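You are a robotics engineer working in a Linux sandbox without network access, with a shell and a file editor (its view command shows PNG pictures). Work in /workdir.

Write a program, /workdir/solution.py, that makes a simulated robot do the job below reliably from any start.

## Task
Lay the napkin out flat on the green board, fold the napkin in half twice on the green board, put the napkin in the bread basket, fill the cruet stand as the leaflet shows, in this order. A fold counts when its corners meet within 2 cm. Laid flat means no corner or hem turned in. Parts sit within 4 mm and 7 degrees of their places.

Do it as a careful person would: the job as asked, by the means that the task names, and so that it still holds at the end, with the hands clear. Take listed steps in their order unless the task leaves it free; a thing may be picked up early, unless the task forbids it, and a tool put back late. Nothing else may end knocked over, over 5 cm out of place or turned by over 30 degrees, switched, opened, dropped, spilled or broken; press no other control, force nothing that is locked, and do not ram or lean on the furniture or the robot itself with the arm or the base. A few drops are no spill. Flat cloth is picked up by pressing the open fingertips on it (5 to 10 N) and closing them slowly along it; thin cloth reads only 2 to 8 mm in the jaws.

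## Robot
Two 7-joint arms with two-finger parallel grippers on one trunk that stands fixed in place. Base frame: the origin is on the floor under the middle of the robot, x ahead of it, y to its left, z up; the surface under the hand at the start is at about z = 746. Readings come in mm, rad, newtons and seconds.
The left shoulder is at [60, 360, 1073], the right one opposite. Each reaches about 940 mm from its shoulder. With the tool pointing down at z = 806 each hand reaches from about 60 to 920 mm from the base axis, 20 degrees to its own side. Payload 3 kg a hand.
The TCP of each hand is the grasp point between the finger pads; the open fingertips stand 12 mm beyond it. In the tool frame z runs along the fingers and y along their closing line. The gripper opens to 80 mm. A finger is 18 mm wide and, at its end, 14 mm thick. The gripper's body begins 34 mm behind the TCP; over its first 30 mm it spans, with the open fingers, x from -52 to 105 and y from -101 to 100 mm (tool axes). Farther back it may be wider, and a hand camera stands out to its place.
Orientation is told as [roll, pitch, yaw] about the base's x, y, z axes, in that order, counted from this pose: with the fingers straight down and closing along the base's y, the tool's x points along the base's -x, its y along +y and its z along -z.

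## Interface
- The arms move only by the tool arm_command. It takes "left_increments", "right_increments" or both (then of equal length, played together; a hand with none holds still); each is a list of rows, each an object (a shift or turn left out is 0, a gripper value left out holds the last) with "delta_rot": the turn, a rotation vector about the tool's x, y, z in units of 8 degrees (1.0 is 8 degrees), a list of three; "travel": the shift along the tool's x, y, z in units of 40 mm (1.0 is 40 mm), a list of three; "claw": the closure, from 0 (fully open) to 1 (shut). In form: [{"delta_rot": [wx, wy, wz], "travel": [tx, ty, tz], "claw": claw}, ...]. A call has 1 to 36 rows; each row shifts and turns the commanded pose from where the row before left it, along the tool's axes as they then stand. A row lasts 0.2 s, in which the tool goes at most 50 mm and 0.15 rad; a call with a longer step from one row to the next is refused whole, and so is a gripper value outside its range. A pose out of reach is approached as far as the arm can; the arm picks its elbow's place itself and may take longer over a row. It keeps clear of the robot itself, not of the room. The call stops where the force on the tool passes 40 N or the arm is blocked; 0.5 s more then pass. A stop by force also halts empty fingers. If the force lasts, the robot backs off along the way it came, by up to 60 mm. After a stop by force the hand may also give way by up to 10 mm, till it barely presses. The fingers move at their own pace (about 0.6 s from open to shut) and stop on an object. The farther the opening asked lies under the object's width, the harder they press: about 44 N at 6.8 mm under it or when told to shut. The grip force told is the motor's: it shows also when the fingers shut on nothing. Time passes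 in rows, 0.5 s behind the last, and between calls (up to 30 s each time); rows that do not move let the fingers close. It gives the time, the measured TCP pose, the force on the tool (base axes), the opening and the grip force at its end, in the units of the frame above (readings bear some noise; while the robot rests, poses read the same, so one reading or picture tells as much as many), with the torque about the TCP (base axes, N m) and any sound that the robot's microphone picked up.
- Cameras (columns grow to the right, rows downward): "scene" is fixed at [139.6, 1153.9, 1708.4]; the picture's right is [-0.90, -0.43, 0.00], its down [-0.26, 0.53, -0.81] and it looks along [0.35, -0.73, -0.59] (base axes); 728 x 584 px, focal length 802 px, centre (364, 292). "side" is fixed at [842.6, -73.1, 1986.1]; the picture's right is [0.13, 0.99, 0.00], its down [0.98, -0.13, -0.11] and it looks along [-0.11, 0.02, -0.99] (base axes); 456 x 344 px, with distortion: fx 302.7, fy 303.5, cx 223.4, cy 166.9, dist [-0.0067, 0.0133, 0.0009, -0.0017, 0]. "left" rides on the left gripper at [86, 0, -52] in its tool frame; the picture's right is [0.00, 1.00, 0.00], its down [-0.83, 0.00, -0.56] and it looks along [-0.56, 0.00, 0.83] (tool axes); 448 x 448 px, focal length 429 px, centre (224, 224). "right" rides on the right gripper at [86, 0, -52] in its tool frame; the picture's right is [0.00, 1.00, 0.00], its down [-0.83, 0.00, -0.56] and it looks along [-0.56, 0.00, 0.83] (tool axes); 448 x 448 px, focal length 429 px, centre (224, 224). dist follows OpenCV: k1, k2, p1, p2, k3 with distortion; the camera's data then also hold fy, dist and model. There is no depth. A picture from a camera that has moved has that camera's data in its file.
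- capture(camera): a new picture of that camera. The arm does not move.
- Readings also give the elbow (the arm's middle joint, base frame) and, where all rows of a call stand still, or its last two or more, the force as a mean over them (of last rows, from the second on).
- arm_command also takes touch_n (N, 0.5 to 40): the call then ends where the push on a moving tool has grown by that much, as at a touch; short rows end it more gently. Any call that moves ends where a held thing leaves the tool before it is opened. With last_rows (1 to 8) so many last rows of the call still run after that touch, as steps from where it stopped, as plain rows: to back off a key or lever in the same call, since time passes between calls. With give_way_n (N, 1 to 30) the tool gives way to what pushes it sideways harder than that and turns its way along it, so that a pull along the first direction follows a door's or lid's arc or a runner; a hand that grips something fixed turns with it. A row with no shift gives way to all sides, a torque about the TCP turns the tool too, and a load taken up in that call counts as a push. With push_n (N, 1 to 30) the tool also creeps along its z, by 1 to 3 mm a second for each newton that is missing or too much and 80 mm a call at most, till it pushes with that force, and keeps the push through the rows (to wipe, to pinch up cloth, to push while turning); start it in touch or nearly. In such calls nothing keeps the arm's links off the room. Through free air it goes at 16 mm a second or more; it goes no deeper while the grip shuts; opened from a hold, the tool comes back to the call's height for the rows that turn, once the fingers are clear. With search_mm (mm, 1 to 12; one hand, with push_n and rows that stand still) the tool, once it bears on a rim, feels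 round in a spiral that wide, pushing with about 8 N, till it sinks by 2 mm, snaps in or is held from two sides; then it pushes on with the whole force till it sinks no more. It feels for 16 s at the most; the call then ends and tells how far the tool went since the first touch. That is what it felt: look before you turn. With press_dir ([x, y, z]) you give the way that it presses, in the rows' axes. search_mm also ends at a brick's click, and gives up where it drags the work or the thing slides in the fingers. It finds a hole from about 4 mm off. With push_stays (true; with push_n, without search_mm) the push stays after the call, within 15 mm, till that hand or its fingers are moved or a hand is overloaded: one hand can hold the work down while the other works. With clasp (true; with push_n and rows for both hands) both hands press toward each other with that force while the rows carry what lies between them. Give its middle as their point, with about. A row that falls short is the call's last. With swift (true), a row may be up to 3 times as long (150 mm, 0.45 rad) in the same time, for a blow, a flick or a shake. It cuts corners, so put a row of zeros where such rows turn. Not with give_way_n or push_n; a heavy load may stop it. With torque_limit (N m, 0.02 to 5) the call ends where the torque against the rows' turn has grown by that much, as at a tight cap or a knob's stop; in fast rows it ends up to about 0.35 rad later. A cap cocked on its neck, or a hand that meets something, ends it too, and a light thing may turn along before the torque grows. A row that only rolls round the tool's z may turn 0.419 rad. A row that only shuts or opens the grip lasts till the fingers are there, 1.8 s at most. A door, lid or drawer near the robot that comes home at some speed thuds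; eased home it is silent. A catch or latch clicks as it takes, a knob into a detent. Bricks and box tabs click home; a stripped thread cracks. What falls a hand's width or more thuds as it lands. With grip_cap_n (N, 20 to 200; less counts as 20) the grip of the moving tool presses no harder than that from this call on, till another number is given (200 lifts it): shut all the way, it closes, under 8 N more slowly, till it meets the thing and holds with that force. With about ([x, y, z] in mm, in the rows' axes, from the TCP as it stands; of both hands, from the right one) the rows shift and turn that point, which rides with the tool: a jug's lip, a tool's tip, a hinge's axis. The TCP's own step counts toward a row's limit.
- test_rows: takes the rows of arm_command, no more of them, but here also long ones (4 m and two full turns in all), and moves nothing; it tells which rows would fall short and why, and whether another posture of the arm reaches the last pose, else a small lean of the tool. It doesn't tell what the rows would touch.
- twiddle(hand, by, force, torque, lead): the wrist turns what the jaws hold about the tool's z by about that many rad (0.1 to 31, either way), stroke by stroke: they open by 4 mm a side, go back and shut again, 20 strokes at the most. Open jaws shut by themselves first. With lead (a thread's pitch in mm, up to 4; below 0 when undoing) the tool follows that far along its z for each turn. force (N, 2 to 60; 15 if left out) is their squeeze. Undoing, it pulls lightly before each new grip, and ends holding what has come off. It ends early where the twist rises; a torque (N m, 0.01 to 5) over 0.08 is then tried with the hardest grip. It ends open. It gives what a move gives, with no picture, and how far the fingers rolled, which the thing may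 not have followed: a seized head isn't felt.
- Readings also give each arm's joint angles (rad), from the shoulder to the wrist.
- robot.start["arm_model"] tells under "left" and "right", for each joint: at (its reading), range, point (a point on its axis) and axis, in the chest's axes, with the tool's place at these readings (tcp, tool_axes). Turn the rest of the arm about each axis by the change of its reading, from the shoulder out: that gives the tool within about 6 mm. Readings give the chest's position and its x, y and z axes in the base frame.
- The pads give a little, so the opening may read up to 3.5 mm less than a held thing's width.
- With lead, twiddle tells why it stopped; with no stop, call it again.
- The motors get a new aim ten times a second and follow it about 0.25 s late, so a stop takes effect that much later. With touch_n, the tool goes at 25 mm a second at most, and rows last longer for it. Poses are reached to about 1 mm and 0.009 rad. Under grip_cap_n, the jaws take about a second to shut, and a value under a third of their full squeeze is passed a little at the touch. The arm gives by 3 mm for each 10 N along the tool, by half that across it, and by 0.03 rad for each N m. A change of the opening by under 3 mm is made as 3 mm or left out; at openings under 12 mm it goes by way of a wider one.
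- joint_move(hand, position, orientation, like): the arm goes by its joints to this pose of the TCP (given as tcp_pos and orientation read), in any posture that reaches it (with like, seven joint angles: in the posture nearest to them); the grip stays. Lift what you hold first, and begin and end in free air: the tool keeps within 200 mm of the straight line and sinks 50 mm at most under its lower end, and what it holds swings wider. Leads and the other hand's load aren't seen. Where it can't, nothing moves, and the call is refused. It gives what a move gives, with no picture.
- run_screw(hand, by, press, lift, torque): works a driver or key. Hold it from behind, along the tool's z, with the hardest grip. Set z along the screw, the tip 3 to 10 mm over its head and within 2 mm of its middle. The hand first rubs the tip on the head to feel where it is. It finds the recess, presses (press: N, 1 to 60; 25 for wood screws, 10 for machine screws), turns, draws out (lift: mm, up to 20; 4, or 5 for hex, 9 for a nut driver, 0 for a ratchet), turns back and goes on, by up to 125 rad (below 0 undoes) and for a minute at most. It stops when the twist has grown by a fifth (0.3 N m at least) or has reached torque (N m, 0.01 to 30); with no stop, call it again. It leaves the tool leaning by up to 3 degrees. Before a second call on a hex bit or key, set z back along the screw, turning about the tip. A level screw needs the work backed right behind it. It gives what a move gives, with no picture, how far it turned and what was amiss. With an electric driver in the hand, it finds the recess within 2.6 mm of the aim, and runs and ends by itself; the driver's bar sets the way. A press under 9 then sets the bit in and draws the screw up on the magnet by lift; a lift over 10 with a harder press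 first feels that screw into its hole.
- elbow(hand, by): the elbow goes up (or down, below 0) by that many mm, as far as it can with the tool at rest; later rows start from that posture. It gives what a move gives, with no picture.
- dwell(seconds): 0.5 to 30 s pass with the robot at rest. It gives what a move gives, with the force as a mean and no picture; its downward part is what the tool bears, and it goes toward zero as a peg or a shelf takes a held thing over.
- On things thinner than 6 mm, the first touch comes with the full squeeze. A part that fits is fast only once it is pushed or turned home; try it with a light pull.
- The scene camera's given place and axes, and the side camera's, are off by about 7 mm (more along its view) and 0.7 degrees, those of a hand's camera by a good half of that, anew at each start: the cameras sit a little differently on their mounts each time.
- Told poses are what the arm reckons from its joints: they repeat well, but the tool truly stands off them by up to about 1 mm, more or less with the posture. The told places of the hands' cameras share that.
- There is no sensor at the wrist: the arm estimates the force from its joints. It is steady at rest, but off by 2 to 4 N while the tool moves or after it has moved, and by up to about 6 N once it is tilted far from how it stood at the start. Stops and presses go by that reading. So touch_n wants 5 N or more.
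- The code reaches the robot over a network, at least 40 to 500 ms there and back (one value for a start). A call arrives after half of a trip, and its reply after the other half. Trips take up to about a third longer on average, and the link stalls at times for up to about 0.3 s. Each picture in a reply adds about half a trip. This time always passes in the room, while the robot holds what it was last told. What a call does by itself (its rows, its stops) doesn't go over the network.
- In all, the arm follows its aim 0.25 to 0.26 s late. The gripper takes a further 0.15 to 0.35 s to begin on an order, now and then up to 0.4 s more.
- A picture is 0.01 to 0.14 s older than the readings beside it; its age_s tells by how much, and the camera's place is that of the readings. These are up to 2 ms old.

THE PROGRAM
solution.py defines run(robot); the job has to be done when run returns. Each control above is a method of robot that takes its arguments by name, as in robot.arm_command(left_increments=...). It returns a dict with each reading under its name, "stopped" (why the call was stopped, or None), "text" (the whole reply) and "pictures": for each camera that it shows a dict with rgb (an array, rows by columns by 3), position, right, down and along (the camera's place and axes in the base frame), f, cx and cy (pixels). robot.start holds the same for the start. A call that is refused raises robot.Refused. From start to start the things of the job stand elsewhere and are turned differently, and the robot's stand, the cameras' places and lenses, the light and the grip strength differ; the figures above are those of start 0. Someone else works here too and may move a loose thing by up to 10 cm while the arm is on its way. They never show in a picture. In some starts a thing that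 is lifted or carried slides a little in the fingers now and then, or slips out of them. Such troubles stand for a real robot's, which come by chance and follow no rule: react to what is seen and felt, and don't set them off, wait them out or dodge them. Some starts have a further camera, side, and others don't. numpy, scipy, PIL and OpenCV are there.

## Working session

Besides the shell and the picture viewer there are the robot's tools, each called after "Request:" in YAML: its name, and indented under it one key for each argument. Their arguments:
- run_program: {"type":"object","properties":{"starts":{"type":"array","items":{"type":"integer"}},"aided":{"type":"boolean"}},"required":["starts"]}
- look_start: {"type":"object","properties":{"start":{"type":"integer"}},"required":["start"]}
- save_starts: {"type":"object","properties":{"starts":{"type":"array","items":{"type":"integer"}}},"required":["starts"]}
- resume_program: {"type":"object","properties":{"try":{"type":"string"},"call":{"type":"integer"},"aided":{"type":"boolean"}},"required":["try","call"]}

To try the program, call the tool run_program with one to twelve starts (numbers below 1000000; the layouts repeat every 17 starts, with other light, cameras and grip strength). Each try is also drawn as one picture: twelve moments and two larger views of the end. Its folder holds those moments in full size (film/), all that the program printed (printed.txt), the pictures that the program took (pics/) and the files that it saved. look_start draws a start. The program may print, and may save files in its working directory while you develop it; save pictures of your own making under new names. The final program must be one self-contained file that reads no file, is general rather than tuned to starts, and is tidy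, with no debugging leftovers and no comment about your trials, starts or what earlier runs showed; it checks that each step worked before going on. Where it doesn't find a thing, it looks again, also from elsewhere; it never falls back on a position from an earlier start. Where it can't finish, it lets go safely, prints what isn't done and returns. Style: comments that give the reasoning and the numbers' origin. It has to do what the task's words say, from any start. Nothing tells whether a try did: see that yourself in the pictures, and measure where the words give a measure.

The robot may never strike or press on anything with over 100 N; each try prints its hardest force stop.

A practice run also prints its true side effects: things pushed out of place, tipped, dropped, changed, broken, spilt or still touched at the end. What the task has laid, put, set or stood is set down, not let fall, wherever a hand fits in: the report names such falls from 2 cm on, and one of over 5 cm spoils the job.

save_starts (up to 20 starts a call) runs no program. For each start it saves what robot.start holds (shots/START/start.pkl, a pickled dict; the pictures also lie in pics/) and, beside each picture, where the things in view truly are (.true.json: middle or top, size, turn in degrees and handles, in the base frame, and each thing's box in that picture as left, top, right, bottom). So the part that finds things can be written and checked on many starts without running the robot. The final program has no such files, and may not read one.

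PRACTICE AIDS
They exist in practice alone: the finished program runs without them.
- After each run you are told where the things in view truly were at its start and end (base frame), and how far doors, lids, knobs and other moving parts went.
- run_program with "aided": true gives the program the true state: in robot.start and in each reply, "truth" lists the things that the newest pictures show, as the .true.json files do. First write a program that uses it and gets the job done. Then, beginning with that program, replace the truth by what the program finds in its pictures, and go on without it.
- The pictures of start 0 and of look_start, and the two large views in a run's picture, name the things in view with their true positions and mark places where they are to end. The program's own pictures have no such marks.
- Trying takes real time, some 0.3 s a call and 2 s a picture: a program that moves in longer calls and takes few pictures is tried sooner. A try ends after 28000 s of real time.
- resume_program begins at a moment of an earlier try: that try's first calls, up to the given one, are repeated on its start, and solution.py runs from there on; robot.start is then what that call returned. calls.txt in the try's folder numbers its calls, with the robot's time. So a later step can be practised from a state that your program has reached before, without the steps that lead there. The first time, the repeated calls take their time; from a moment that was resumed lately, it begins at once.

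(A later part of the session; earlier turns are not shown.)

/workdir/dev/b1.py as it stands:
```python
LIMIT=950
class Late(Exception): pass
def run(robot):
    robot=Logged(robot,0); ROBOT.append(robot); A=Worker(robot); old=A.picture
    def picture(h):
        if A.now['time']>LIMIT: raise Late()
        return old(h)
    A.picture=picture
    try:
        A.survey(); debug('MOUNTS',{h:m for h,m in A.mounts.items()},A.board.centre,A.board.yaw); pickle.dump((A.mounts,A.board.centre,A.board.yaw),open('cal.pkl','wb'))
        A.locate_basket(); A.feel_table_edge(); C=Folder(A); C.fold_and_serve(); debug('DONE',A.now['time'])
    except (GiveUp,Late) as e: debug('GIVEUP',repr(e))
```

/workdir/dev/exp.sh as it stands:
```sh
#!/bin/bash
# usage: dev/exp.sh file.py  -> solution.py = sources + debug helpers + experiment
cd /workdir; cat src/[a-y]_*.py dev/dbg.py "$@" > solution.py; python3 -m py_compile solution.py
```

```bash
cd /workdir && cat src/g_handle.py
```

```text
# ----------------------------------------------------------------------------- handling the napkin

PINCH_OPENING = 46.0    # a shorter span of flat cloth does not buckle: the fingers just slide over it
PINCH_OVERLAP = 15.0    # the outer fingertip (14 mm thick) stands wholly on the cloth
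FINGERTIP = 13.5        # the TCP's height when the fingertips rest on one layer


def backed(p, distance):
    """The pose drawn back along its own fingers."""
    return p - np.r_[axes(p)[:, 2] * distance, 0, 0, 0]


def reaching(hand, p):
    """The pose, leaning as far as it takes to bring the wrist neither too far from the shoulder nor too near."""
    p = p.copy()
    while -999 < reach_left(hand, p) < 15 and norm(p[4:]) < 60:
        away = p[:2] - SHOULDER[hand][:2]
        p[4:] += 3 * unit(away) * (1 if norm(away) > 450 else -1)
    return p


def by_tip(xy, z, yaw, lean, way, opening):
    """The pose that has the end of one finger's pad at a point, with the other finger toward `way`."""
    p = pose((0, 0), 0, yaw, lean)
    _, across, along = axes(p).T
    p[:3] = np.r_[xy, z] + across * np.sign(across[:2] @ way) * opening / 2 - along * 12
    return p


class Pinch:
    """Where and how a hand takes a corner: `inward` points from the outer finger to the inner one."""

    def __init__(self, corner, p, inward, opening, cost):
        self.corner, self.pose, self.inward, self.opening, self.cost = corner, p, inward, opening, cost

    def lifted(self):
        """The pose once the jaws have shut toward the inner finger and the corner is off the table."""
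        return self.pose + np.r_[self.inward * self.opening / 2, 25, 0, 0, 0]

    def yaw_for(self, diagonal, turn=0.0):
        """The yaw that points the corner's diagonal along a bearing, once the cloth as a whole has turned."""
        return self.pose[3] + turn + wrap(diagonal - bearing(self.corner.inward) - turn)


class Cloth:
    """Seeing the napkin, taking it, letting it go, smoothing it and sliding it."""

    def __init__(self, worker):
        self.worker, self.board = worker, worker.board
        self.missed = []                                # the poses of the pinches that have just failed
        self.place = self.board.world((-80, -350))      # where to look for the napkin first

    def see(self):
        """The napkin from above, by a free hand. It is searched for if it is not where it was left."""
        worker = self.worker
        hand = "left" if "right" in worker.held else "right"
        if not worker.held:
            worker.go({"left": REST["left"]})
        for spot in [self.place, *self.board.world([(0, 0), (-80, -350), (200, -360), (-200, -100), (200, 0)])]:
            napkin = None
            with contextlib.suppress(GiveUp):
                for _ in range(3):
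                    # The fingers cover the picture's near corners, so the napkin is kept toward its far side.
                    napkin = Napkin(worker.look(hand, on_level(spot - (70, 0), BOARD_Z), 550, -180 * OUTWARD[hand]), self.board)
                    snap(napkin)
                    if napkin.area:
                        self.place = (napkin.outline.min(0) + napkin.outline.max(0)) / 2
                    if worker.held or not len(napkin.cut):
                        break
                    spot = self.place + 35 * unit(napkin.cut.mean(0) - self.place) * (norm(self.place - spot) < 45)
            if napkin and napkin.area:
                return napkin
            if worker.held:
                self.let_go(list(worker.held))
                return self.see()
        raise GiveUp("the napkin is not to be seen")

    def feasible(self, hand, poses, opening):
        """Within reach, clear of the room, and not so far across that the forearm would bar the other arm."""
        good = (reach_left(hand, poses) > 10) & (poses[:, 1] * OUTWARD[hand] > -230)
        if good.any():
            good[good] = self.worker.clearance(poses[good], opening) > 6
        return good

    def uneven(self, xy, inward, opening):
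        """The cost of a place where the two fingertips do not stand on one level."""
        tips = [xy + inward * (opening / 2 + reach) for reach in (0, 12)] + [xy - inward * (opening / 2 + 12)]
        if min(self.board.local(tip)[0] for tip in tips) < self.worker.table_edge + 3:
            return math.inf
        return 80 * (len({self.worker.surface(tip) for tip in tips}) > 1)

    def pinches(self, hand, corner):
        """All ways to pinch a corner, the best first: upright and along its diagonal. After a miss, open wider."""
        found, opening = [], PINCH_OPENING + 10 * any(norm(p[:2] - corner.tip) < 70 for p in self.missed)
        for slant, overlap in [(0, PINCH_OVERLAP / 2)] + [(slant, PINCH_OVERLAP) for slant in (0, 15, -15, 30, -30, 45, -45)]:
            inward = heading(bearing(corner.inward) + slant)
            edge = corner.tip + heading(bearing(inward) - 90) * 20 * slant / 45
            xy = edge + inward * (overlap + opening / 2)
            cost = 0.5 * abs(slant) + 2 * (PINCH_OVERLAP - overlap) + self.uneven(xy, inward, opening)
            cost += sum(25 * (norm(p[:2] - xy) < 30) + 40 * (norm(p[:2] - xy) < 3) for p in self.missed)
            for half_turns, lean in itertools.product((-2, -1, 0, 1), (0, 8, -8, 16, -16, 24, -24, 32, -32)):
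                yaw = wrap(bearing(inward) - 90, 180) + 180 * half_turns
                p = pose(xy, self.worker.surface(xy) + FINGERTIP + abs(lean) / 12, yaw, heading(yaw) * lean)
                found.append(Pinch(corner, p, inward, opening, cost + 1.5 * abs(lean)))
        good = self.feasible(hand, np.array([f.pose for f in found]), opening) & [f.cost < math.inf for f in found]
        return sorted(itertools.compress(found, good), key=lambda f: f.cost)

    def nearest_pose(self, hand, xy, z, yaw):
        """The cost and the pose at a point that comes nearest to upright with the wanted yaw."""
        leans = [(0, 0)] + [heading(a) * k for k in (11, 22, 33) for a in range(0, 360, 45)]
        for turns in ((0, 12, -12, 25, -25), (40, -40, 60, -60), (90, -90, 130, -130, 180, -180)):
            found = [(0.5 * abs(turn) + norm(lean), pose(xy, z, yaw + turn, lean)) for turn in turns for lean in leans]
            good = self.feasible(hand, np.array([p for _, p in found]), PINCH_OPENING)
            if good.any():
                return min(itertools.compress(found, good), key=lambda f: f[0])
        return math.inf, None

    def press_on(self, poses, opening):
        """Set the fingertips on the cloth and let them settle evenly. A strong push would overshoot on its way in."""
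        worker = self.worker
        stopped = (worker.go({h: backed(p, 60) for h, p in poses.items()}, opening) or
                   worker.move({h: backed(p, 3) for h, p in poses.items()}, 15) or
                   worker.grip(poses, [opening] * 9, push_n=6, give_way_n=1, grip_cap_n=20))
        if stopped:
            debug("press stopped", stopped[:70], poses)
            self.back_off(poses)
        return not stopped

    def back_off(self, hands):
        self.worker.move({h: backed(self.worker.aim[h], 55) for h in hands}, 20)

    def take(self, pinches, one_layer):
        """Close the pressed fingertips along the cloth. The tools follow, so that the inner fingers stay put."""
        worker, rows = self.worker, {}
        if self.press_on({h: p.pose for h, p in pinches.items()}, max(p.opening for p in pinches.values())):
            for hand, pinch in pinches.items():
                follow = (axes(pinch.pose).T @ np.r_[pinch.inward, 0] * pinch.opening / 2 / 12 / 40).tolist()
                closing = [{"claw": 1 - w / 80, "travel": follow} for w in np.linspace(pinch.opening, 0, 13)[1:]]
                rows[hand] = [{}] * 2 + closing + [{"claw": 1.0}] * 2
            worker.send(rows, push_n=11)
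            for hand in pinches:
                worker.resync(hand)
            worker.held.update(pinches)
            debug("take", max(p.opening for p in pinches.values()), 11, {h: (p.corner.tip, p.corner.score, p.pose, worker.width(h)) for h, p in pinches.items()})
            self.carry([{h: raised(worker.aim[h], 25) for h in pinches}], 12)
            if len(worker.held) == 2 and one_layer:
                # One layer reads up to 2.6 mm in the jaws.
                self.release([hand for hand in pinches if worker.width(hand) > 2.75])
        self.missed += [p.pose for hand, p in pinches.items() if hand not in worker.held]

    def play(self, stations, step=30.0, **options):
        """Carry the cloth through a list of poses if that way is clear."""
        clear = self.worker.passable({h: [station[h] for station in stations] for h in stations[0]}, 0)
        if not clear:
            debug("play no clear way", stations)
        return clear and self.carry(stations, step, **options)

    def carry(self, stations, step, **options):
        """Move the holding hands through a list of poses. False if one was stopped or has lost the cloth."""
        worker = self.worker
        stopped = worker.move({h: [station[h] for station in stations] for h in stations[0]}, step, **options)
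        lost = [hand for hand in worker.held if not 0.5 < worker.width(hand) < 25]
        for hand in lost:
            del worker.held[hand]
        if stopped or lost:
            debug("play", str(stopped)[:60], lost, {h: worker.at(h) for h in stations[0]})
        return not stopped and not lost

    def release(self, hands):
        """Set the fingertips down and open them so that the outer finger strokes the corner out again."""
        worker, rows, level = self.worker, {}, True
        if not hands:
            return
        worker.move({h: raised(worker.aim[h], BOARD_Z + FINGERTIP + 3 - worker.aim[h][2]) for h in hands}, 15)
        for hand in hands:
            pinch, p = worker.held.pop(hand), worker.aim[hand]
            inward = rotation(p[3] - pinch.pose[3]) @ pinch.inward
            level &= self.uneven(p[:2] - inward * pinch.opening / 2, inward, pinch.opening) == 0
            follow = (axes(p).T @ np.r_[-inward, 0] * pinch.opening / 2 / 8 / 40).tolist()
            opening = [{"claw": 1 - w / 80, "travel": follow} for w in np.linspace(0, pinch.opening, 9)[1:]]
            rows[hand] = [{"claw": 1.0}] * 3 + opening + [{}] * 2
        # Across the board's edge a pressed fingertip would catch.
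        worker.send(rows, **({"push_n": 4} if level else {}))
        for hand in hands:
            worker.resync(hand)
        self.back_off(hands)

    def let_go(self, hands):
        """Set the cloth down anyhow: straight below the hands if that is on the board, or else near its middle."""
        worker = self.worker
        if not hands:
            return
        below = all(self.board.covers(worker.aim[h][:2], -30) for h in hands)
        down = {h: reaching(h, pose(worker.aim[h][:2] if below else self.board.world((-60, OUTWARD[h] * 125 * (len(hands) - 1) - 50)),
                                    BOARD_Z + FINGERTIP + 12, worker.aim[h][3])) for h in hands}
        if worker.route(down, PINCH_OPENING) is None:
            down = {h: raised(worker.aim[h], min(0.0, BOARD_Z + 50 - worker.aim[h][2])) for h in hands}
        worker.go(down, step=25)
        worker.grip(hands, [10, 20, 30, 40, 40])
        for hand in hands:
            del worker.held[hand]
        self.place = np.mean([worker.aim[h][:2] for h in hands], 0)
        worker.move({h: reaching(h, raised(worker.aim[h], 60)) for h in hands}, 20)

    def smooth(self, corner):
        """Turn a curled corner out. Tilted, the inner finger holds the cloth while the outer one opens over the flap."""
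        worker, plans = self.worker, []
        for hand, half_turns, lean, slant in itertools.product(HANDS, (-1, 0, 1), (0, 10, -10, 20, -20), (0, 12, -12, 24, -24)):
            out = heading(bearing(-corner.inward) + slant)
            heel, yaw = corner.tip - out * 44, wrap(bearing(out) - 90, 180) + 180 * half_turns
            path = np.array([by_tip(heel, worker.surface(heel) + high + abs(lean) / 7, yaw, out * tilt + heading(yaw) * lean, out, opening + 28)
                             for high, tilt, opening in ((40, 14, 6), (6, 14, 6), (-0.5, 14, 6), (-0.5, 7, 22), (-0.5, 4, 28), (0, -3, 28))])
            if self.uneven(heel + out * 28, -out, 28) == 0 and self.feasible(hand, path, 28).all():
                plans.append((2 * abs(lean) + abs(slant) + abs(yaw + 45 * OUTWARD[hand]) / 10 + 10 * (hand == "left"), hand, path))
        debug("smooth", corner.tip, len(plans), plans and min(plan[0] for plan in plans))
        if plans:
            _, hand, path = min(plans, key=lambda plan: plan[0])
            if not (worker.go({hand: path[0]}, 6) or worker.move({hand: path[1]}, 12) or
                    worker.move({hand: path[2:]}, 3.5, [6, 6, 22, 28, 28])):
                worker.wait(0.5)
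            self.back_off([hand])

    def slide(self, spots, pivot, goal, turn):
        """Press on the cloth at a spot for each hand and drag it, so that `pivot` comes to `goal` and it turns round that."""
        worker, tracks = self.worker, {}
        if len(spots) == 2:
            # Two hands press with shut fingers and keep their cameras away from each other.
            line = wrap(bearing(spots["left"] - spots["right"]) - 90) + 90
            opening, yaws = 0, {"left": [line - 180], "right": [line]}
        else:
            opening, yaws = 80, {"right": [45 - turn / 2 + more for more in (0, 45, -45, 90, -90, 135)]}
        middle = np.mean(list(spots.values()), 0)
        for hand, spot in spots.items():
            for yaw in yaws[hand]:
                # Where one hand is behind the other, both lean apart to make room for their wrists.
                track = np.array([pose(pivot + (goal - pivot) * part + rotation(turn * part) @ (spot - pivot), BOARD_Z + FINGERTIP + 1,
                                       yaw + turn * part, rotation(turn * part) @ unit(middle - spot) * (10, 0)) for part in np.linspace(0, 1, 10)])
                if hand not in tracks and self.feasible(hand, track, opening).all():
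                    tracks[hand] = track
        debug("slide", pivot, goal, turn, list(tracks))
        if len(tracks) < len(spots) or not self.press_on({h: track[0] for h, track in tracks.items()}, opening):
            return False
        stopped = worker.move({h: track[1:] - track[0] + worker.aim[h] for h, track in tracks.items()}, 12, push_n=8)
        self.back_off(spots)
        self.place = goal + rotation(turn) @ (self.place - pivot)
        return not stopped
```

```bash
cd /workdir && cat src/h_spread.py
```

```text
# ----------------------------------------------------------------------------- laying the napkin flat

GRIP_SPAN = SIDE - math.sqrt(2) * (PINCH_OPENING + PINCH_OVERLAP)   # between hands that hold the ends of a hem
ROUNDS = 40
CURLED, TURNED_IN = 11.0, 18.0      # how far a corner's outline stays back: up to 7 mm when flat, 22 mm standing upright


class Spreader(Cloth):
    """Hung from two neighbouring corners and dragged down over the board, the napkin lies flat.

    Hung from one point, its lowest tip is a corner. Hung from two opposite corners, it shows the others."""

    def trail(self, hand):
        """Let the cloth hang from one hand, draw it out across the board and keep hold of it."""
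        worker, side, length = self.worker, OUTWARD[hand], math.sqrt(2) * SIDE - 25
        yaw = worker.held[hand].yaw_for(self.board.yaw - 90 * side, worker.aim[hand][3] - worker.held[hand].pose[3])
        ends = []
        for u, v in itertools.product((-100, -50, 0), (120,) if hand == "left" else (-380, -330)):
            cost, p = self.nearest_pose(hand, self.board.world((u, v)), BOARD_Z + 30, yaw)
            cramped = max(0.0, 430 - norm(self.board.world((u, v)) - SHOULDER[hand][:2]))
            ends.append((cost + cramped / 2 + u / 10 + v / 10, u, v, p))
        _, u, v, last = min(ends, key=lambda end: end[0])
        if last is None:
            return self.let_go([hand])
        worker.go({other_hand(hand): REST[other_hand(hand)]})
        back = heading(self.board.yaw - 90 * side) * (1 if hand == "left" else (130 - v) / 520)
        stations = [reaching(hand, pose(self.place, BOARD_Z + length - 100, (worker.aim[hand][3] + last[3]) / 2))]
        back *= next((part for part in (1, 0.85, 0.7, 0.55) if
                      norm(reaching(hand, pose(last[:2] + back * 520 * part, BOARD_Z + length + 25, last[3]))[4:]) < 45), 0.4)
        stations += [reaching(hand, pose(last[:2] + back * far, BOARD_Z + high, last[3]))
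                     for far, high in ((520, length + 25), (470, length - 25), (320, length - 120), (160, 160), (50, 50))]
        debug("trail", hand, last)
        if self.play([{hand: p} for p in stations + [last]]):
            self.place = last[:2] + unit(back) * 250
            worker.lift_elbow(hand)
        elif hand in worker.held:
            self.let_go([hand])

    def ends(self, pinches, places, span, cloth_side):
        """Cost and poses at the end of a drag that leaves the cloth beyond the hands (1) or before them (-1)."""
        turn = wrap(self.board.yaw + 90 - bearing(places["left"] - places["right"]))
        cost, poses, cloth_side = 0.0, {}, 1 if span > SIDE else cloth_side
        for hand, pinch in pinches.items():
            side, grown_by = OUTWARD[hand], places.get(hand + " turned", 0.0)
            diagonal = self.board.yaw - side * (90 if span > SIDE else 90 - 45 * cloth_side)
            xy = self.board.world((-135 if cloth_side > 0 else 115, side * span / 2 - max(15, span / 2 - 105)))
            more, poses[hand] = self.nearest_pose(hand, xy, BOARD_Z + FINGERTIP + 5, pinch.yaw_for(diagonal, turn + grown_by))
            cost += more
        return cost if cost < math.inf and gap_between_arms(poses["left"], poses["right"]) > 5 else math.inf, poses

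    def natural_side(self, pinches):
        """The side on which the cloth must lie if the corners are to stay face up, judged by those that still lie."""
        worker = self.worker
        left, right = (worker.aim[h][:2] if h in worker.held else pinches[h].corner.tip for h in HANDS)
        lies = np.mean([p.corner.inward for h, p in pinches.items() if h not in worker.held], 0)
        return 1 if lies @ heading(bearing(left - right) - 90) > -0.3 else -1

    def plan_pair(self, corners):
        """The cost and the best pinches for two corners, given by hand. A hand that holds one keeps it."""
        worker = self.worker
        options = {h: [worker.held[h]] if h in worker.held else self.pinches(h, corners[h])[:10] for h in HANDS}
        places = {h: worker.aim[h][:2] if h in worker.held else corners[h].tip for h in HANDS}
        if abs(wrap(bearing(places["left"] - places["right"]) - 90)) > 115:
            return math.inf, None
        places.update({h + " turned": worker.aim[h][3] - worker.held[h].pose[3] for h in worker.held})
        plans = []
        for pair in sorted(itertools.product(options["left"], options["right"]), key=lambda pair: pair[0].cost + pair[1].cost):
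            pinches = dict(zip(HANDS, pair))
            start = {h: worker.aim[h] if h in worker.held else p.lifted() for h, p in pinches.items()}
            if len(plans) < 8 and gap_between_arms(*start.values()) > 10:
                side = self.natural_side(pinches)
                cost, last = self.ends(pinches, places, max(GRIP_SPAN, norm(start["left"][:2] - start["right"][:2])), side)
                plans.append((cost + pair[0].cost + pair[1].cost, pinches, start, last))
        for cost, pinches, start, last in sorted(plans, key=lambda plan: plan[0]):
            if cost < math.inf and worker.passable({h: [s[h] for s in self.swing(start, last)] for h in HANDS}, 0, start):
                return cost, pinches
        return math.inf, None

    def swing(self, start, last):
        """Stations that lift the cloth over the board, square to it, without drawing the hands apart."""
        span, line = norm(start["left"][:2] - start["right"][:2]), bearing(start["left"] - start["right"])
        slack = np.clip(span - GRIP_SPAN + 10, 0, 30)
        stations = []
        for part in np.linspace(0, 1, 7)[1:]:
            middle = (start["left"][:2] + start["right"][:2]) / 2 * (1 - part) + self.board.world((0, -30)) * part
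            half = (span - slack * math.sqrt(part)) / 2 * heading(line + wrap(self.board.yaw + 90 - line) * part)
            stations.append({h: reaching(h, pose(middle + OUTWARD[h] * half, p[2] + (BOARD_Z + 330 - p[2]) * math.sqrt(part),
                                                 p[3] + (last[h][3] - p[3]) * part, p[4:] * (1 - part))) for h, p in start.items()})
        return stations

    def stretch(self):
        """Draw the hands apart till the cloth between them is taut. Returns their distance."""
        worker, across = self.worker, heading(self.board.yaw + 90)
        for tries in range(4):
            span = norm(worker.at("left")[:2] - worker.at("right")[:2])
            pull = (worker.force("right") - worker.force("left"))[:2] @ across
            debug("span", span, pull, [worker.width(h) for h in HANDS])
            if len(worker.held) < 2 or span > 450 or tries and pull > 3.5:
                break
            self.play([{h: worker.aim[h] + np.r_[across * OUTWARD[h] * (460 - span) / 2, 0, 0, 0, 0] for h in HANDS}], 2.5, touch_n=5)
        return norm(worker.at("left")[:2] - worker.at("right")[:2])

    def spread(self, cloth_side):
        """Lift the cloth in both hands, feel how far apart they can go and drag it down. Returns that distance."""
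        worker, board = self.worker, self.board
        across, ahead = heading(board.yaw + 90), heading(board.yaw)
        pinches = dict(worker.held)
        places = {h: worker.aim[h][:2] for h in HANDS}
        places.update({h + " turned": worker.aim[h][3] - pinches[h].pose[3] for h in HANDS})
        cost, last = self.ends(pinches, places, max(norm(places["left"] - places["right"]), GRIP_SPAN), cloth_side)
        if cost == math.inf or not self.play(self.swing(worker.aim, last)):
            return None
        self.place = board.world((0, -30))
        for hand in HANDS:
            worker.lift_elbow(hand)
        span = self.stretch() - 10
        cost, last = self.ends(pinches, places, span, cloth_side)
        if len(worker.held) < 2 or cost == math.inf:
            return None
        cloth_side = 1 if span > SIDE else cloth_side
        stations = [{h: worker.aim[h] - np.r_[across * OUTWARD[h] * 5, 0, 0, 0, 0] for h in HANDS}]
        # The lower hem touches the board while the hands already move along it, so that it is drawn out and not tucked under.
        for u, high in ((185, 325), (160, 275), (70, 215), (-45, 60), (-100, 14)):
            stations.append({h: reaching(h, np.r_[p[:2] + ahead * (u * cloth_side - board.local(p)[0]), p[2] + high, p[3], p[4:] * (high < 20)])
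                             for h, p in last.items()})
        debug("lay", cloth_side, last)
        if not self.play(stations + [last], 25):
            return None
        self.place = (last["left"][:2] + last["right"][:2]) / 2 + ahead * cloth_side * (90 if span > SIDE else 125)
        return span

    def choose(self, napkin, trailed):
        """What to take next: two corners that are likely to be neighbours, or else the best single one."""
        worker, corners = self.worker, napkin.corners
        if worker.held:
            (holder, pinch), = worker.held.items()
            hand = other_hand(holder)

            def worth(corner):
                far = norm(corner.tip - worker.aim[holder][:2])
                fits = corner.neighbour_of(pinch.corner) if pinch.corner.red is not None else corner.red is not None
                return 500 * corner.score + 200 if (fits or not trailed) and 200 < far < SIDE else far
            for corner in sorted(corners, key=worth, reverse=True):
                _, pinches = self.plan_pair({hand: corner})
                if pinches:
                    return {hand: pinches[hand]}
            return None
        pairs = []
        for a, b in itertools.permutations(corners, 2):
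            joined = napkin.hem_joins(a, b) and (max(a.score, b.score) > TRUE_CORNER or napkin.area > 0.75 * SIDE ** 2)
            if joined or a.neighbour_of(b) and norm(a.tip - b.tip) < 1.05 * SIDE:
                cost, pinches = self.plan_pair({"left": a, "right": b})
                pairs.append((cost - 250 * (a.score + b.score) - 40 * joined, pinches))
        cost, pinches = min(pairs, key=lambda pair: pair[0], default=(0, None))
        if pinches:
            return pinches
        singles = []
        for corner, hand in itertools.product(corners, HANDS):
            for pinch in self.pinches(hand, corner)[:4]:
                yaw = pinch.yaw_for(-90 * OUTWARD[hand])
                cost = pinch.cost + abs(yaw + 45 * OUTWARD[hand]) / 5 - 300 * corner.score + 60 * (hand == "left")
                singles.append((cost, {hand: pinch}))
        return min(singles, key=lambda single: single[0], default=(0, None))[1]

    def open_further(self, napkin, trailed):
        """One more step toward flat. Returns whether the cloth now trails from one hand."""
        worker, before = self.worker, list(self.worker.held)
        pinches = self.choose(napkin, trailed) if len(self.missed) < 3 or not before else None
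        if pinches:
            side = self.natural_side(pinches | worker.held) if len(pinches | worker.held) == 2 else 1
            self.take(pinches, one_layer=not trailed and len(self.missed) < 3)
            if len(worker.held) < 2 and (before or len(pinches) == 2 or not worker.held):
                return trailed and bool(worker.held)
        elif trailed or not before:
            self.missed = []
            self.let_go(before)
            return False
        self.missed = []
        if len(worker.held) == 2:
            span = self.spread(side)
            if span:
                # Opposite corners leave a triangle: one hand keeps hold while the other goes for its tip.
                self.release(["right"] if span > SIDE else HANDS)
                for hand in worker.held:
                    worker.lift_elbow(hand)
                return False
            if len(worker.held) == 2:
                self.let_go(HANDS)
        for hand in list(worker.held):
            self.trail(hand)
        return bool(worker.held)

    def lay_flat(self):
        """Open the napkin, turn curled corners out and see that all of it lies on the board."""
        worker, board, trailed, smoothed = self.worker, self.board, False, 0
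        for _ in range(ROUNDS):
            napkin = self.see()
            snap(napkin, napkin.corners)
            debug("t", worker.now["time"], "area", napkin.area / SIDE ** 2, list(worker.held), [(c.score, c.red) for c in napkin.corners[:4]],
                  (napkin.sides(), napkin.dents()) if napkin.area > 0.8 * SIDE ** 2 else "")
            if not worker.held and napkin.lies_open():
                dents, middle, goal = napkin.dents()[0], napkin.quad.mean(0), board.world((-10, -20))
                if (not board.covers(napkin.quad, 2).all() or board.local(middle)[1] > 0) and norm(goal - middle) > 12:
                    self.slide({"right": middle + unit(goal - middle) * 70}, middle, goal, board.yaw - napkin.box.yaw)
                    continue
                if dents.max() > (CURLED, 14, math.inf)[smoothed]:
                    for corner in itertools.compress(napkin.quad_tips(), dents > CURLED):
                        self.smooth(corner)
                    smoothed += 1
                    continue
                if dents.max() < TURNED_IN and board.covers(napkin.quad, 8).all():
                    return napkin
            trailed, smoothed = self.open_further(napkin, trailed), 0
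        self.let_go(list(worker.held))
        raise GiveUp("the napkin does not lie flat")
```

```bash
cd /workdir && cat src/h_then_fold.py src/z_main.py
```

```text
# ----------------------------------------------------------------------------- folding and serving

OVERHANG = 19.0         # enough for the pads to hold, and not so much that the hem droops out of their reach
EVEN = 0.9              # the checks of one wavy layer stretch by up to 0.6, those under a flap's edge by 3 and more
ATTEMPTS = 12


def is_folded(napkin, before):
    """Whether the outline is half of the one before, which is given by its left, near, right and far side.

    A layer that misses by 17 mm along the fold's way makes the outline longer by half of that, and wider by all of it if across."""
    sides, (corners, along) = napkin.sides(), napkin.dents()
    longer, wider = sides[::2] - before[::2] / 2, sides[1::2] - before[1::2].max()
    if np.abs(longer).max() < 40:
        debug("folded?", longer, wider, corners, along, napkin.unevenness())
    return (along < 12 and corners.max() < 20 and np.abs(longer).max() < 8.5 and np.abs(wider).max() < 15 and
            napkin.unevenness() < EVEN)


def lies_as(napkin, before):
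    """Whether the cloth has kept its shape, but for what droops over the table's edge."""
    return 0.93 < napkin.area / before.area < 1.04 and napkin.dents()[1] < 12


def unbent(quad, lengths):
    """The quad with its near corners where they would lie if they did not droop, given its left and right side."""
    far_left, near_left, near_right, far_right = quad
    return np.array([far_left, far_left + unit(near_left - far_left) * lengths[0],
                     far_right + unit(near_right - far_right) * lengths[1], far_right])


def reach_beyond(napkin, corner, way, outward):
    """How far the cloth reaches beyond a far corner's expected place, along the fold's way and outward."""
    def reach(start, along, lines):
        points = start + np.arange(-30, 22)[:, None, None] * along + lines
        seen = napkin.plan.at(napkin.plan.seen, points).min(0) > 0.5
        return np.percentile(napkin.plan.at(napkin.mask, points).sum(0)[seen], 30) - 30 if seen.any() else 0.0
    ahead = reach(corner, way, np.arange(-30, -11, 3)[:, None] * outward)
    return np.array([ahead, reach(corner + way * ahead, outward, np.arange(-22, -7, 3)[:, None] * way)])


class Hold:
    """How a hand holds a hem by its faces: closing along `way`, with its camera outward.

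    Leaning about the closing line leaves the pads as they are; a positive `aside` draws the wrist away from the shoulder."""

    def __init__(self, hand, way, edge):
        self.way, self.edge, self.yaw, self.aside = way, edge, bearing(way) - 90 * OUTWARD[hand], 0.0
        self.aside = min((20 - reach_left(hand, self.at(edge, BOARD_Z, 35, 79))) / 2.2, 20)

    def at(self, xy, z, tilt, opening=0, wider=0.0):
        """The pose with the near fingertip at a point."""
        tip = Rotation.from_rotvec(np.r_[self.way[1], -self.way[0], 0] * tilt, degrees=True).as_matrix()
        p = pose_from(np.zeros(3), tip @ axes(pose((0, 0), 0, self.yaw, heading(self.yaw) * (wider - self.aside))), self.yaw)
        return by_tip(xy, z + abs(self.aside) / 6, p[3], p[4:], self.way, opening)


class Folder(Spreader):
    """A pinch from above leaves too long a tail for an exact fold. So the hem is slid a little over the table's
    front edge and taken by its faces, with all of its layers."""

    def on_edge(self, u, v):
        return self.board.world((self.worker.table_edge + u, v))

    def overhang(self, xy):
        return self.worker.table_edge - self.board.local(xy)[..., 0]

    def at_edge(self, holds, *stations):
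        """Paths for the near fingertips; a station is its distance behind the edge, its height, the tilt and the opening."""
        return {h: [hold.at(hold.edge + heading(self.board.yaw) * u, TABLE_Z + high, tilt, opening) for u, high, tilt, opening in stations]
                for h, hold in holds.items()}

    def apart(self, poses):
        """The poses moved apart till the hands have the room that they are given on free ways."""
        gap = gap_between_arms(poses["left"], poses["right"]) if len(poses) == 2 else math.inf
        return {h: p + np.r_[heading(self.board.yaw + 90) * OUTWARD[h] * max(0.0, 30 - gap) * 0.6, 0, 0, 0, 0] for h, p in poses.items()}

    def scoop(self, spots, way):
        """Bring the near finger up under the overhanging cloth and close the far one on it. `spots` are the v's.

        Returns each hand's hold, or None."""
        worker = self.worker
        holds = {h: Hold(h, way, self.on_edge(0, v)) for h, v in spots.items()}
        # Hands at the two corners of a narrow end must lean apart by 4 degrees each, on the mean.
        close = len(spots) == 2 and spots["left"] - spots["right"] < 200
        asides = np.maximum([hold.aside for hold in holds.values()], -4 * close)
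        for hold, aside in zip(holds.values(), asides - (asides.mean() + 4) * close):
            hold.aside = aside
        along = functools.partial(self.at_edge, holds)
        if worker.go(self.apart({h: path[0] for h, path in along((50, 110, 0, 79)).items()}), 79):
            return None
        # The hem droops by up to 18 mm. The tilt keeps the far finger above the cloth; close to the robot
        # there is less room for it, since the gripper's body must stay above the robot's own base.
        low, tilt = (-25, 29) if self.on_edge(0, 0)[0] > 290 else (-19, 21)
        stopped = (worker.move(along((-32, 35, 12, 79)), 25) or worker.move(along((-32, low, tilt, 79), (-7, low, tilt, 79)), 10) or
                   worker.move(along((-3, -9, 29, 79), (-3, 6, 29, 79)), 5) or
                   worker.move(along((1, 6, 22, 0)), 3, [79, 0]) or worker.grip(spots, [0] * 4, grip_cap_n=20))
        debug("scoop", stopped, [worker.width(h) for h in spots], [hold.aside for hold in holds.values()],
              [worker.now[h + "_joint angles"][2::2] for h in spots])
        if not stopped and all(0.5 < worker.width(h) < 17 for h in spots):
            worker.held.update(holds)
            return holds
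        self.leave_edge(holds)
        return None

    def leave_edge(self, holds):
        worker = self.worker
        worker.move(self.at_edge(holds, (-3, 10, 22, 70)), 6, [min(map(worker.width, holds)), 70])
        worker.held.clear()
        worker.move(self.at_edge(holds, (-30, 16, 15, 70), (-30, 40, 8, 70), (50, 110, 0, 70)), 15)
        worker.move(self.apart({h: worker.aim[h] for h in holds}))

    def fold_over(self, napkin, near, far, layers):
        """Take the overhanging hem close to its corners and lay it on the far one. Corners are given by hand."""
        worker = self.worker
        way, width = unit(sum(far[h] - near[h] for h in HANDS)), norm(near["left"] - near["right"])
        # On the strip the hands need all the room there is; its left side is the open one, where the layers may not be flush.
        inset = dict(zip(HANDS, (38, 38) if layers == 1 else (18, 12)))
        starts, ends = ({h: line[h] + (line[other_hand(h)] - line[h]) * inset[h] / width for h in HANDS} for line in (near, far))
        holds = self.scoop({h: self.board.local(xy)[1] for h, xy in starts.items()}, way)
        if holds is None:
            return
        # What lies in the jaws reaches beyond the fingertips' place once it is let go.
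        tails, wider = {h: self.overhang(xy) - 1 for h, xy in starts.items()}, 6 * (layers - 1)

        def arc(hand, angle, slack, tilt):
            """On a bow round the fold line, a little inside the cloth's length so that the lower half stays put."""
            half = (ends[hand] - starts[hand]) / 2
            along, high = heading(angle) * (norm(half) - tails[hand] - 6) * (1 - slack)
            return holds[hand].at(starts[hand] + half + unit(half) * (6 - along), BOARD_Z + 10 + high, tilt, 0, wider * min(angle / 85, 1))
        bow = [{h: arc(h, *station) for h in HANDS} for station in
               ((15, 0, 15), (35, 0.03, 5), (60, 0.05, 0), (85, 0.07, 0), (110, 0.12, 0), (135, 0.14, -5), (155, 0.1, -10))]
        self.place = np.mean([ends[h] * 0.6 + starts[h] * 0.4 for h in HANDS], 0)
        if not self.carry(bow, 18):
            # Laid back the way it came, the cloth is likely to be ready for another try.
            passed = np.argmin([norm((station["right"] - worker.aim["right"])[:3]) for station in bow])
            worker.move({h: [station[h] for station in bow[:passed][::-1]] + path for h, path in self.at_edge(holds, (0, 14, 20, 0)).items()}, 18)
            return self.leave_edge(holds)
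        # From here each camera sees a far corner. What the closing jaws have drawn in is missing there and is added to the tail.
        across = rotation(90) @ way
        moved = {h: reach_beyond(Napkin(worker.picture(h), self.board), far[h], way, across * OUTWARD[h]) -
                 reach_beyond(napkin, far[h], way, across * OUTWARD[h]) for h in HANDS}
        aside = np.clip((moved["left"][1] - moved["right"][1]) / 3, -8, 8) * across
        goals = {h: ends[h] + aside + way * (np.clip(1.5 * moved[h][0], -24, 6) - tails[h] - (4, 14)[layers - 1]) for h in HANDS}
        debug("moved", moved, tails, far)
        debug("  true", truly())
        if self.carry([{h: holds[h].at(goals[h], BOARD_Z + 14, -10, 0, wider) for h in HANDS}], 8) or worker.held:
            worker.move({h: holds[h].at(goals[h], BOARD_Z + 14, -5, 50, wider) for h in HANDS}, 5, [0, 50])
            worker.grip(HANDS, [50] * 2)
            worker.held.clear()
        worker.move(self.apart({h: raised(worker.aim[h], 50) for h in HANDS}), 20)

    def fold(self, whole, layers):
        """Fold the flat napkin, or the strip that comes of it, in half. Returns the result, or None if it must be laid flat anew."""
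        def ordered(napkin):
            # The strip's open side is the long one that faces away from the robot; it is turned to the left.
            longest = np.argsort(napkin.sides())[2:] if layers == 2 else [0]
            first = max(longest, key=lambda i: (napkin.quad[i] + napkin.quad[i - 3]) @ heading(self.board.yaw + 45))
            return np.roll(napkin.quad, -first, 0), np.roll(napkin.sides(), -first)

        # The left hand's camera must keep off the bottles; the narrow strip is best taken midway between the shoulders.
        v, leeway = (-37, 10) if layers == 1 else (np.clip(-self.board.centre[1], -95, 25), 15)
        napkin, (_, sides), failed = whole, ordered(whole), False
        for _ in range(14):
            far_left, near_left, near_right, far_right = quad = unbent(ordered(napkin)[0], sides[::2])
            hem, middle = (near_left + near_right) / 2, quad.mean(0)
            turn = wrap(self.board.yaw + 90 - bearing(near_left - near_right))
            debug("hem", self.overhang([near_left, near_right]), self.board.local(hem), turn)
            if not failed and np.abs(self.overhang([near_left, near_right]) - OVERHANG).max() < 4 and abs(self.board.local(hem)[1] - v) < leeway:
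                self.fold_over(napkin, {"left": near_left, "right": near_right}, {"left": far_left, "right": far_right}, layers)
                failed = True
            else:
                if layers == 1:
                    spots = {h: hem + rotation(self.board.yaw - turn) @ (95, 115 * OUTWARD[h]) for h in HANDS}
                    spots["left"] -= heading(self.board.yaw + 90) * max(0.0, self.board.local(spots["left"])[1] - 88)
                else:
                    spots = {h: middle + unit(middle - hem) * far for h, far in zip(HANDS, (-82, 125))}
                # A hem that has been let fall hangs straight down; drawn back onto the table, it straightens.
                goal, failed = self.on_edge(15 if failed else -OVERHANG - 2, v), False
                if not self.slide(spots, middle, goal + rotation(turn) @ (middle - hem), turn):
                    return None
            napkin = self.see()
            if is_folded(napkin, sides):
                return napkin
            if not lies_as(napkin, whole):
                return None
        return None

    def lower_into_basket(self, length, reach):
        """The packet hangs `length` below the fingertips; laid along a diagonal, its tip lies `reach` beyond the middle."""
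        worker, basket, plans = self.worker, self.worker.basket, []
        stations = ((reach - 35, length + 55, 35), (reach - 35, length - 5, 35), (reach - 60, length - 30, 35),
                    (reach - 0.55 * length, 0.62 * length, 30), (reach - 0.85 * length, 0.27 * length, 18), (reach - length + 3, 16, 10))
        for quarter in range(-2, 2):
            way, yaw = heading(basket.yaw + 45 + 90 * quarter), basket.yaw + 135 + 90 * quarter
            leans = [reaching("right", by_tip(basket.centre + way * far, BASKET_Z + high, yaw, way * tilt, way, 0))[4:] for far, high, tilt in stations]
            path = [by_tip(basket.centre + way * far, BASKET_Z + high, yaw, lean, way, 0) for (far, high, _), lean in zip(stations, leans)]
            path.append(by_tip(basket.centre + way * (reach - length - 10), BASKET_Z + 16, yaw, leans[-1] - way * 2, way, 34))
            if reach_left("right", np.array(path)).min() > 4 and worker.clearance(np.array(path), 0).min() > 4:
                plans.append((sum(map(norm, leans)) + abs(yaw - 90) / 10, path))
        debug("basket plans", [plan[0] for plan in plans])
        if not plans:
            raise GiveUp("the hand does not reach into the bread basket")
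        over, *down, opened_up = min(plans, key=lambda plan: plan[0])[1]
        if self.play([{"right": over}], 25) and self.play([{"right": p} for p in down], 13):
            worker.move({"right": opened_up}, 4, [0, 34])
            worker.grip(["right"], [34] * 3)
            worker.held.clear()
            worker.move({"right": reaching("right", raised(worker.aim["right"], 70))}, 15)
        self.place = worker.aim["right"][:2]

    def serve(self, folded):
        """Take the packet by the corner where its four layers end, and lay it in the basket. True once it is seen there."""
        worker, packet, loose = self.worker, folded, heading(self.board.yaw + 45)
        for _ in range(8):
            middle = packet.quad.mean(0)
            tip = max(packet.quad, key=lambda corner: (corner - middle) @ loose)
            turn, reach, loose = wrap(self.board.yaw + 180 - bearing(tip - middle)), norm(tip - middle), -heading(self.board.yaw)
            if abs(turn) < 7 and abs(self.overhang(tip) - 32) < 6:
                v, length = self.board.local(tip)[1], 2 * reach - self.overhang(tip) + 4
                if holds := self.scoop({"right": v}, heading(self.board.yaw)):
                    lift = ((5, 44, 15), (50, 134, 10), (110, length + 55, 10))
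                    if self.carry([{"right": holds["right"].at(self.on_edge(u, v), BOARD_Z + high, tilt)} for u, high, tilt in lift], 20):
                        self.lower_into_basket(length, reach + 9)
                    self.let_go(list(worker.held))
            else:
                if not self.slide({"right": middle}, middle, self.on_edge(reach - 32, -60), turn * 1.02):
                    return False
                worker.locate_basket()
            packet = self.see()
            debug("in basket", worker.basket.local(packet.quad.mean(0)), packet.sides(), packet.unevenness())
            if worker.basket.covers(packet.outline, -4).all():
                return np.abs(packet.sides() - SIDE / 2).max() < 22 and packet.unevenness() < EVEN
            if not lies_as(packet, folded):
                return False
        return False

    def fold_and_serve(self):
        """Whatever slips or misses its mark, the napkin is laid flat again and the steps are made anew."""
        for _ in range(ATTEMPTS):
            strip = self.fold(self.lay_flat(), 1)
            packet = strip and self.fold(strip, 2)
            if packet and self.serve(packet):
                return
        raise GiveUp("the napkin does not lie folded in the basket")


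# ----------------------------------------------------------------------------- the job

def withdraw(worker):
    """Open the hands, which hold nothing aloft by now, and take them away from the work."""
    for hand in HANDS:
        with contextlib.suppress(worker.robot.Refused):
            worker.grip([hand], [max(worker.width(hand), 40)] * 3)
            worker.held.pop(hand, None)
            if worker.go({hand: REST[hand]}):
                worker.move({hand: reaching(hand, raised(worker.aim[hand], 100))}, 20)


def run(robot):
    worker = Worker(robot)
    open_steps = ["the napkin is not folded and in the bread basket", "the cruet stand is not filled"]
    try:
        worker.survey()
        worker.locate_basket()
        worker.feel_table_edge()
        Folder(worker).fold_and_serve()
        del open_steps[0]
        Cruets(worker).fill()
        del open_steps[0]
    except (GiveUp, robot.Refused) as reason:
        print(f"Not done: {'; '.join(open_steps)}. Reason: {reason}")
    withdraw(worker)
```

```bash
cd /workdir && dev/exp.sh dev/b1.py
```

```text
(no output)
```

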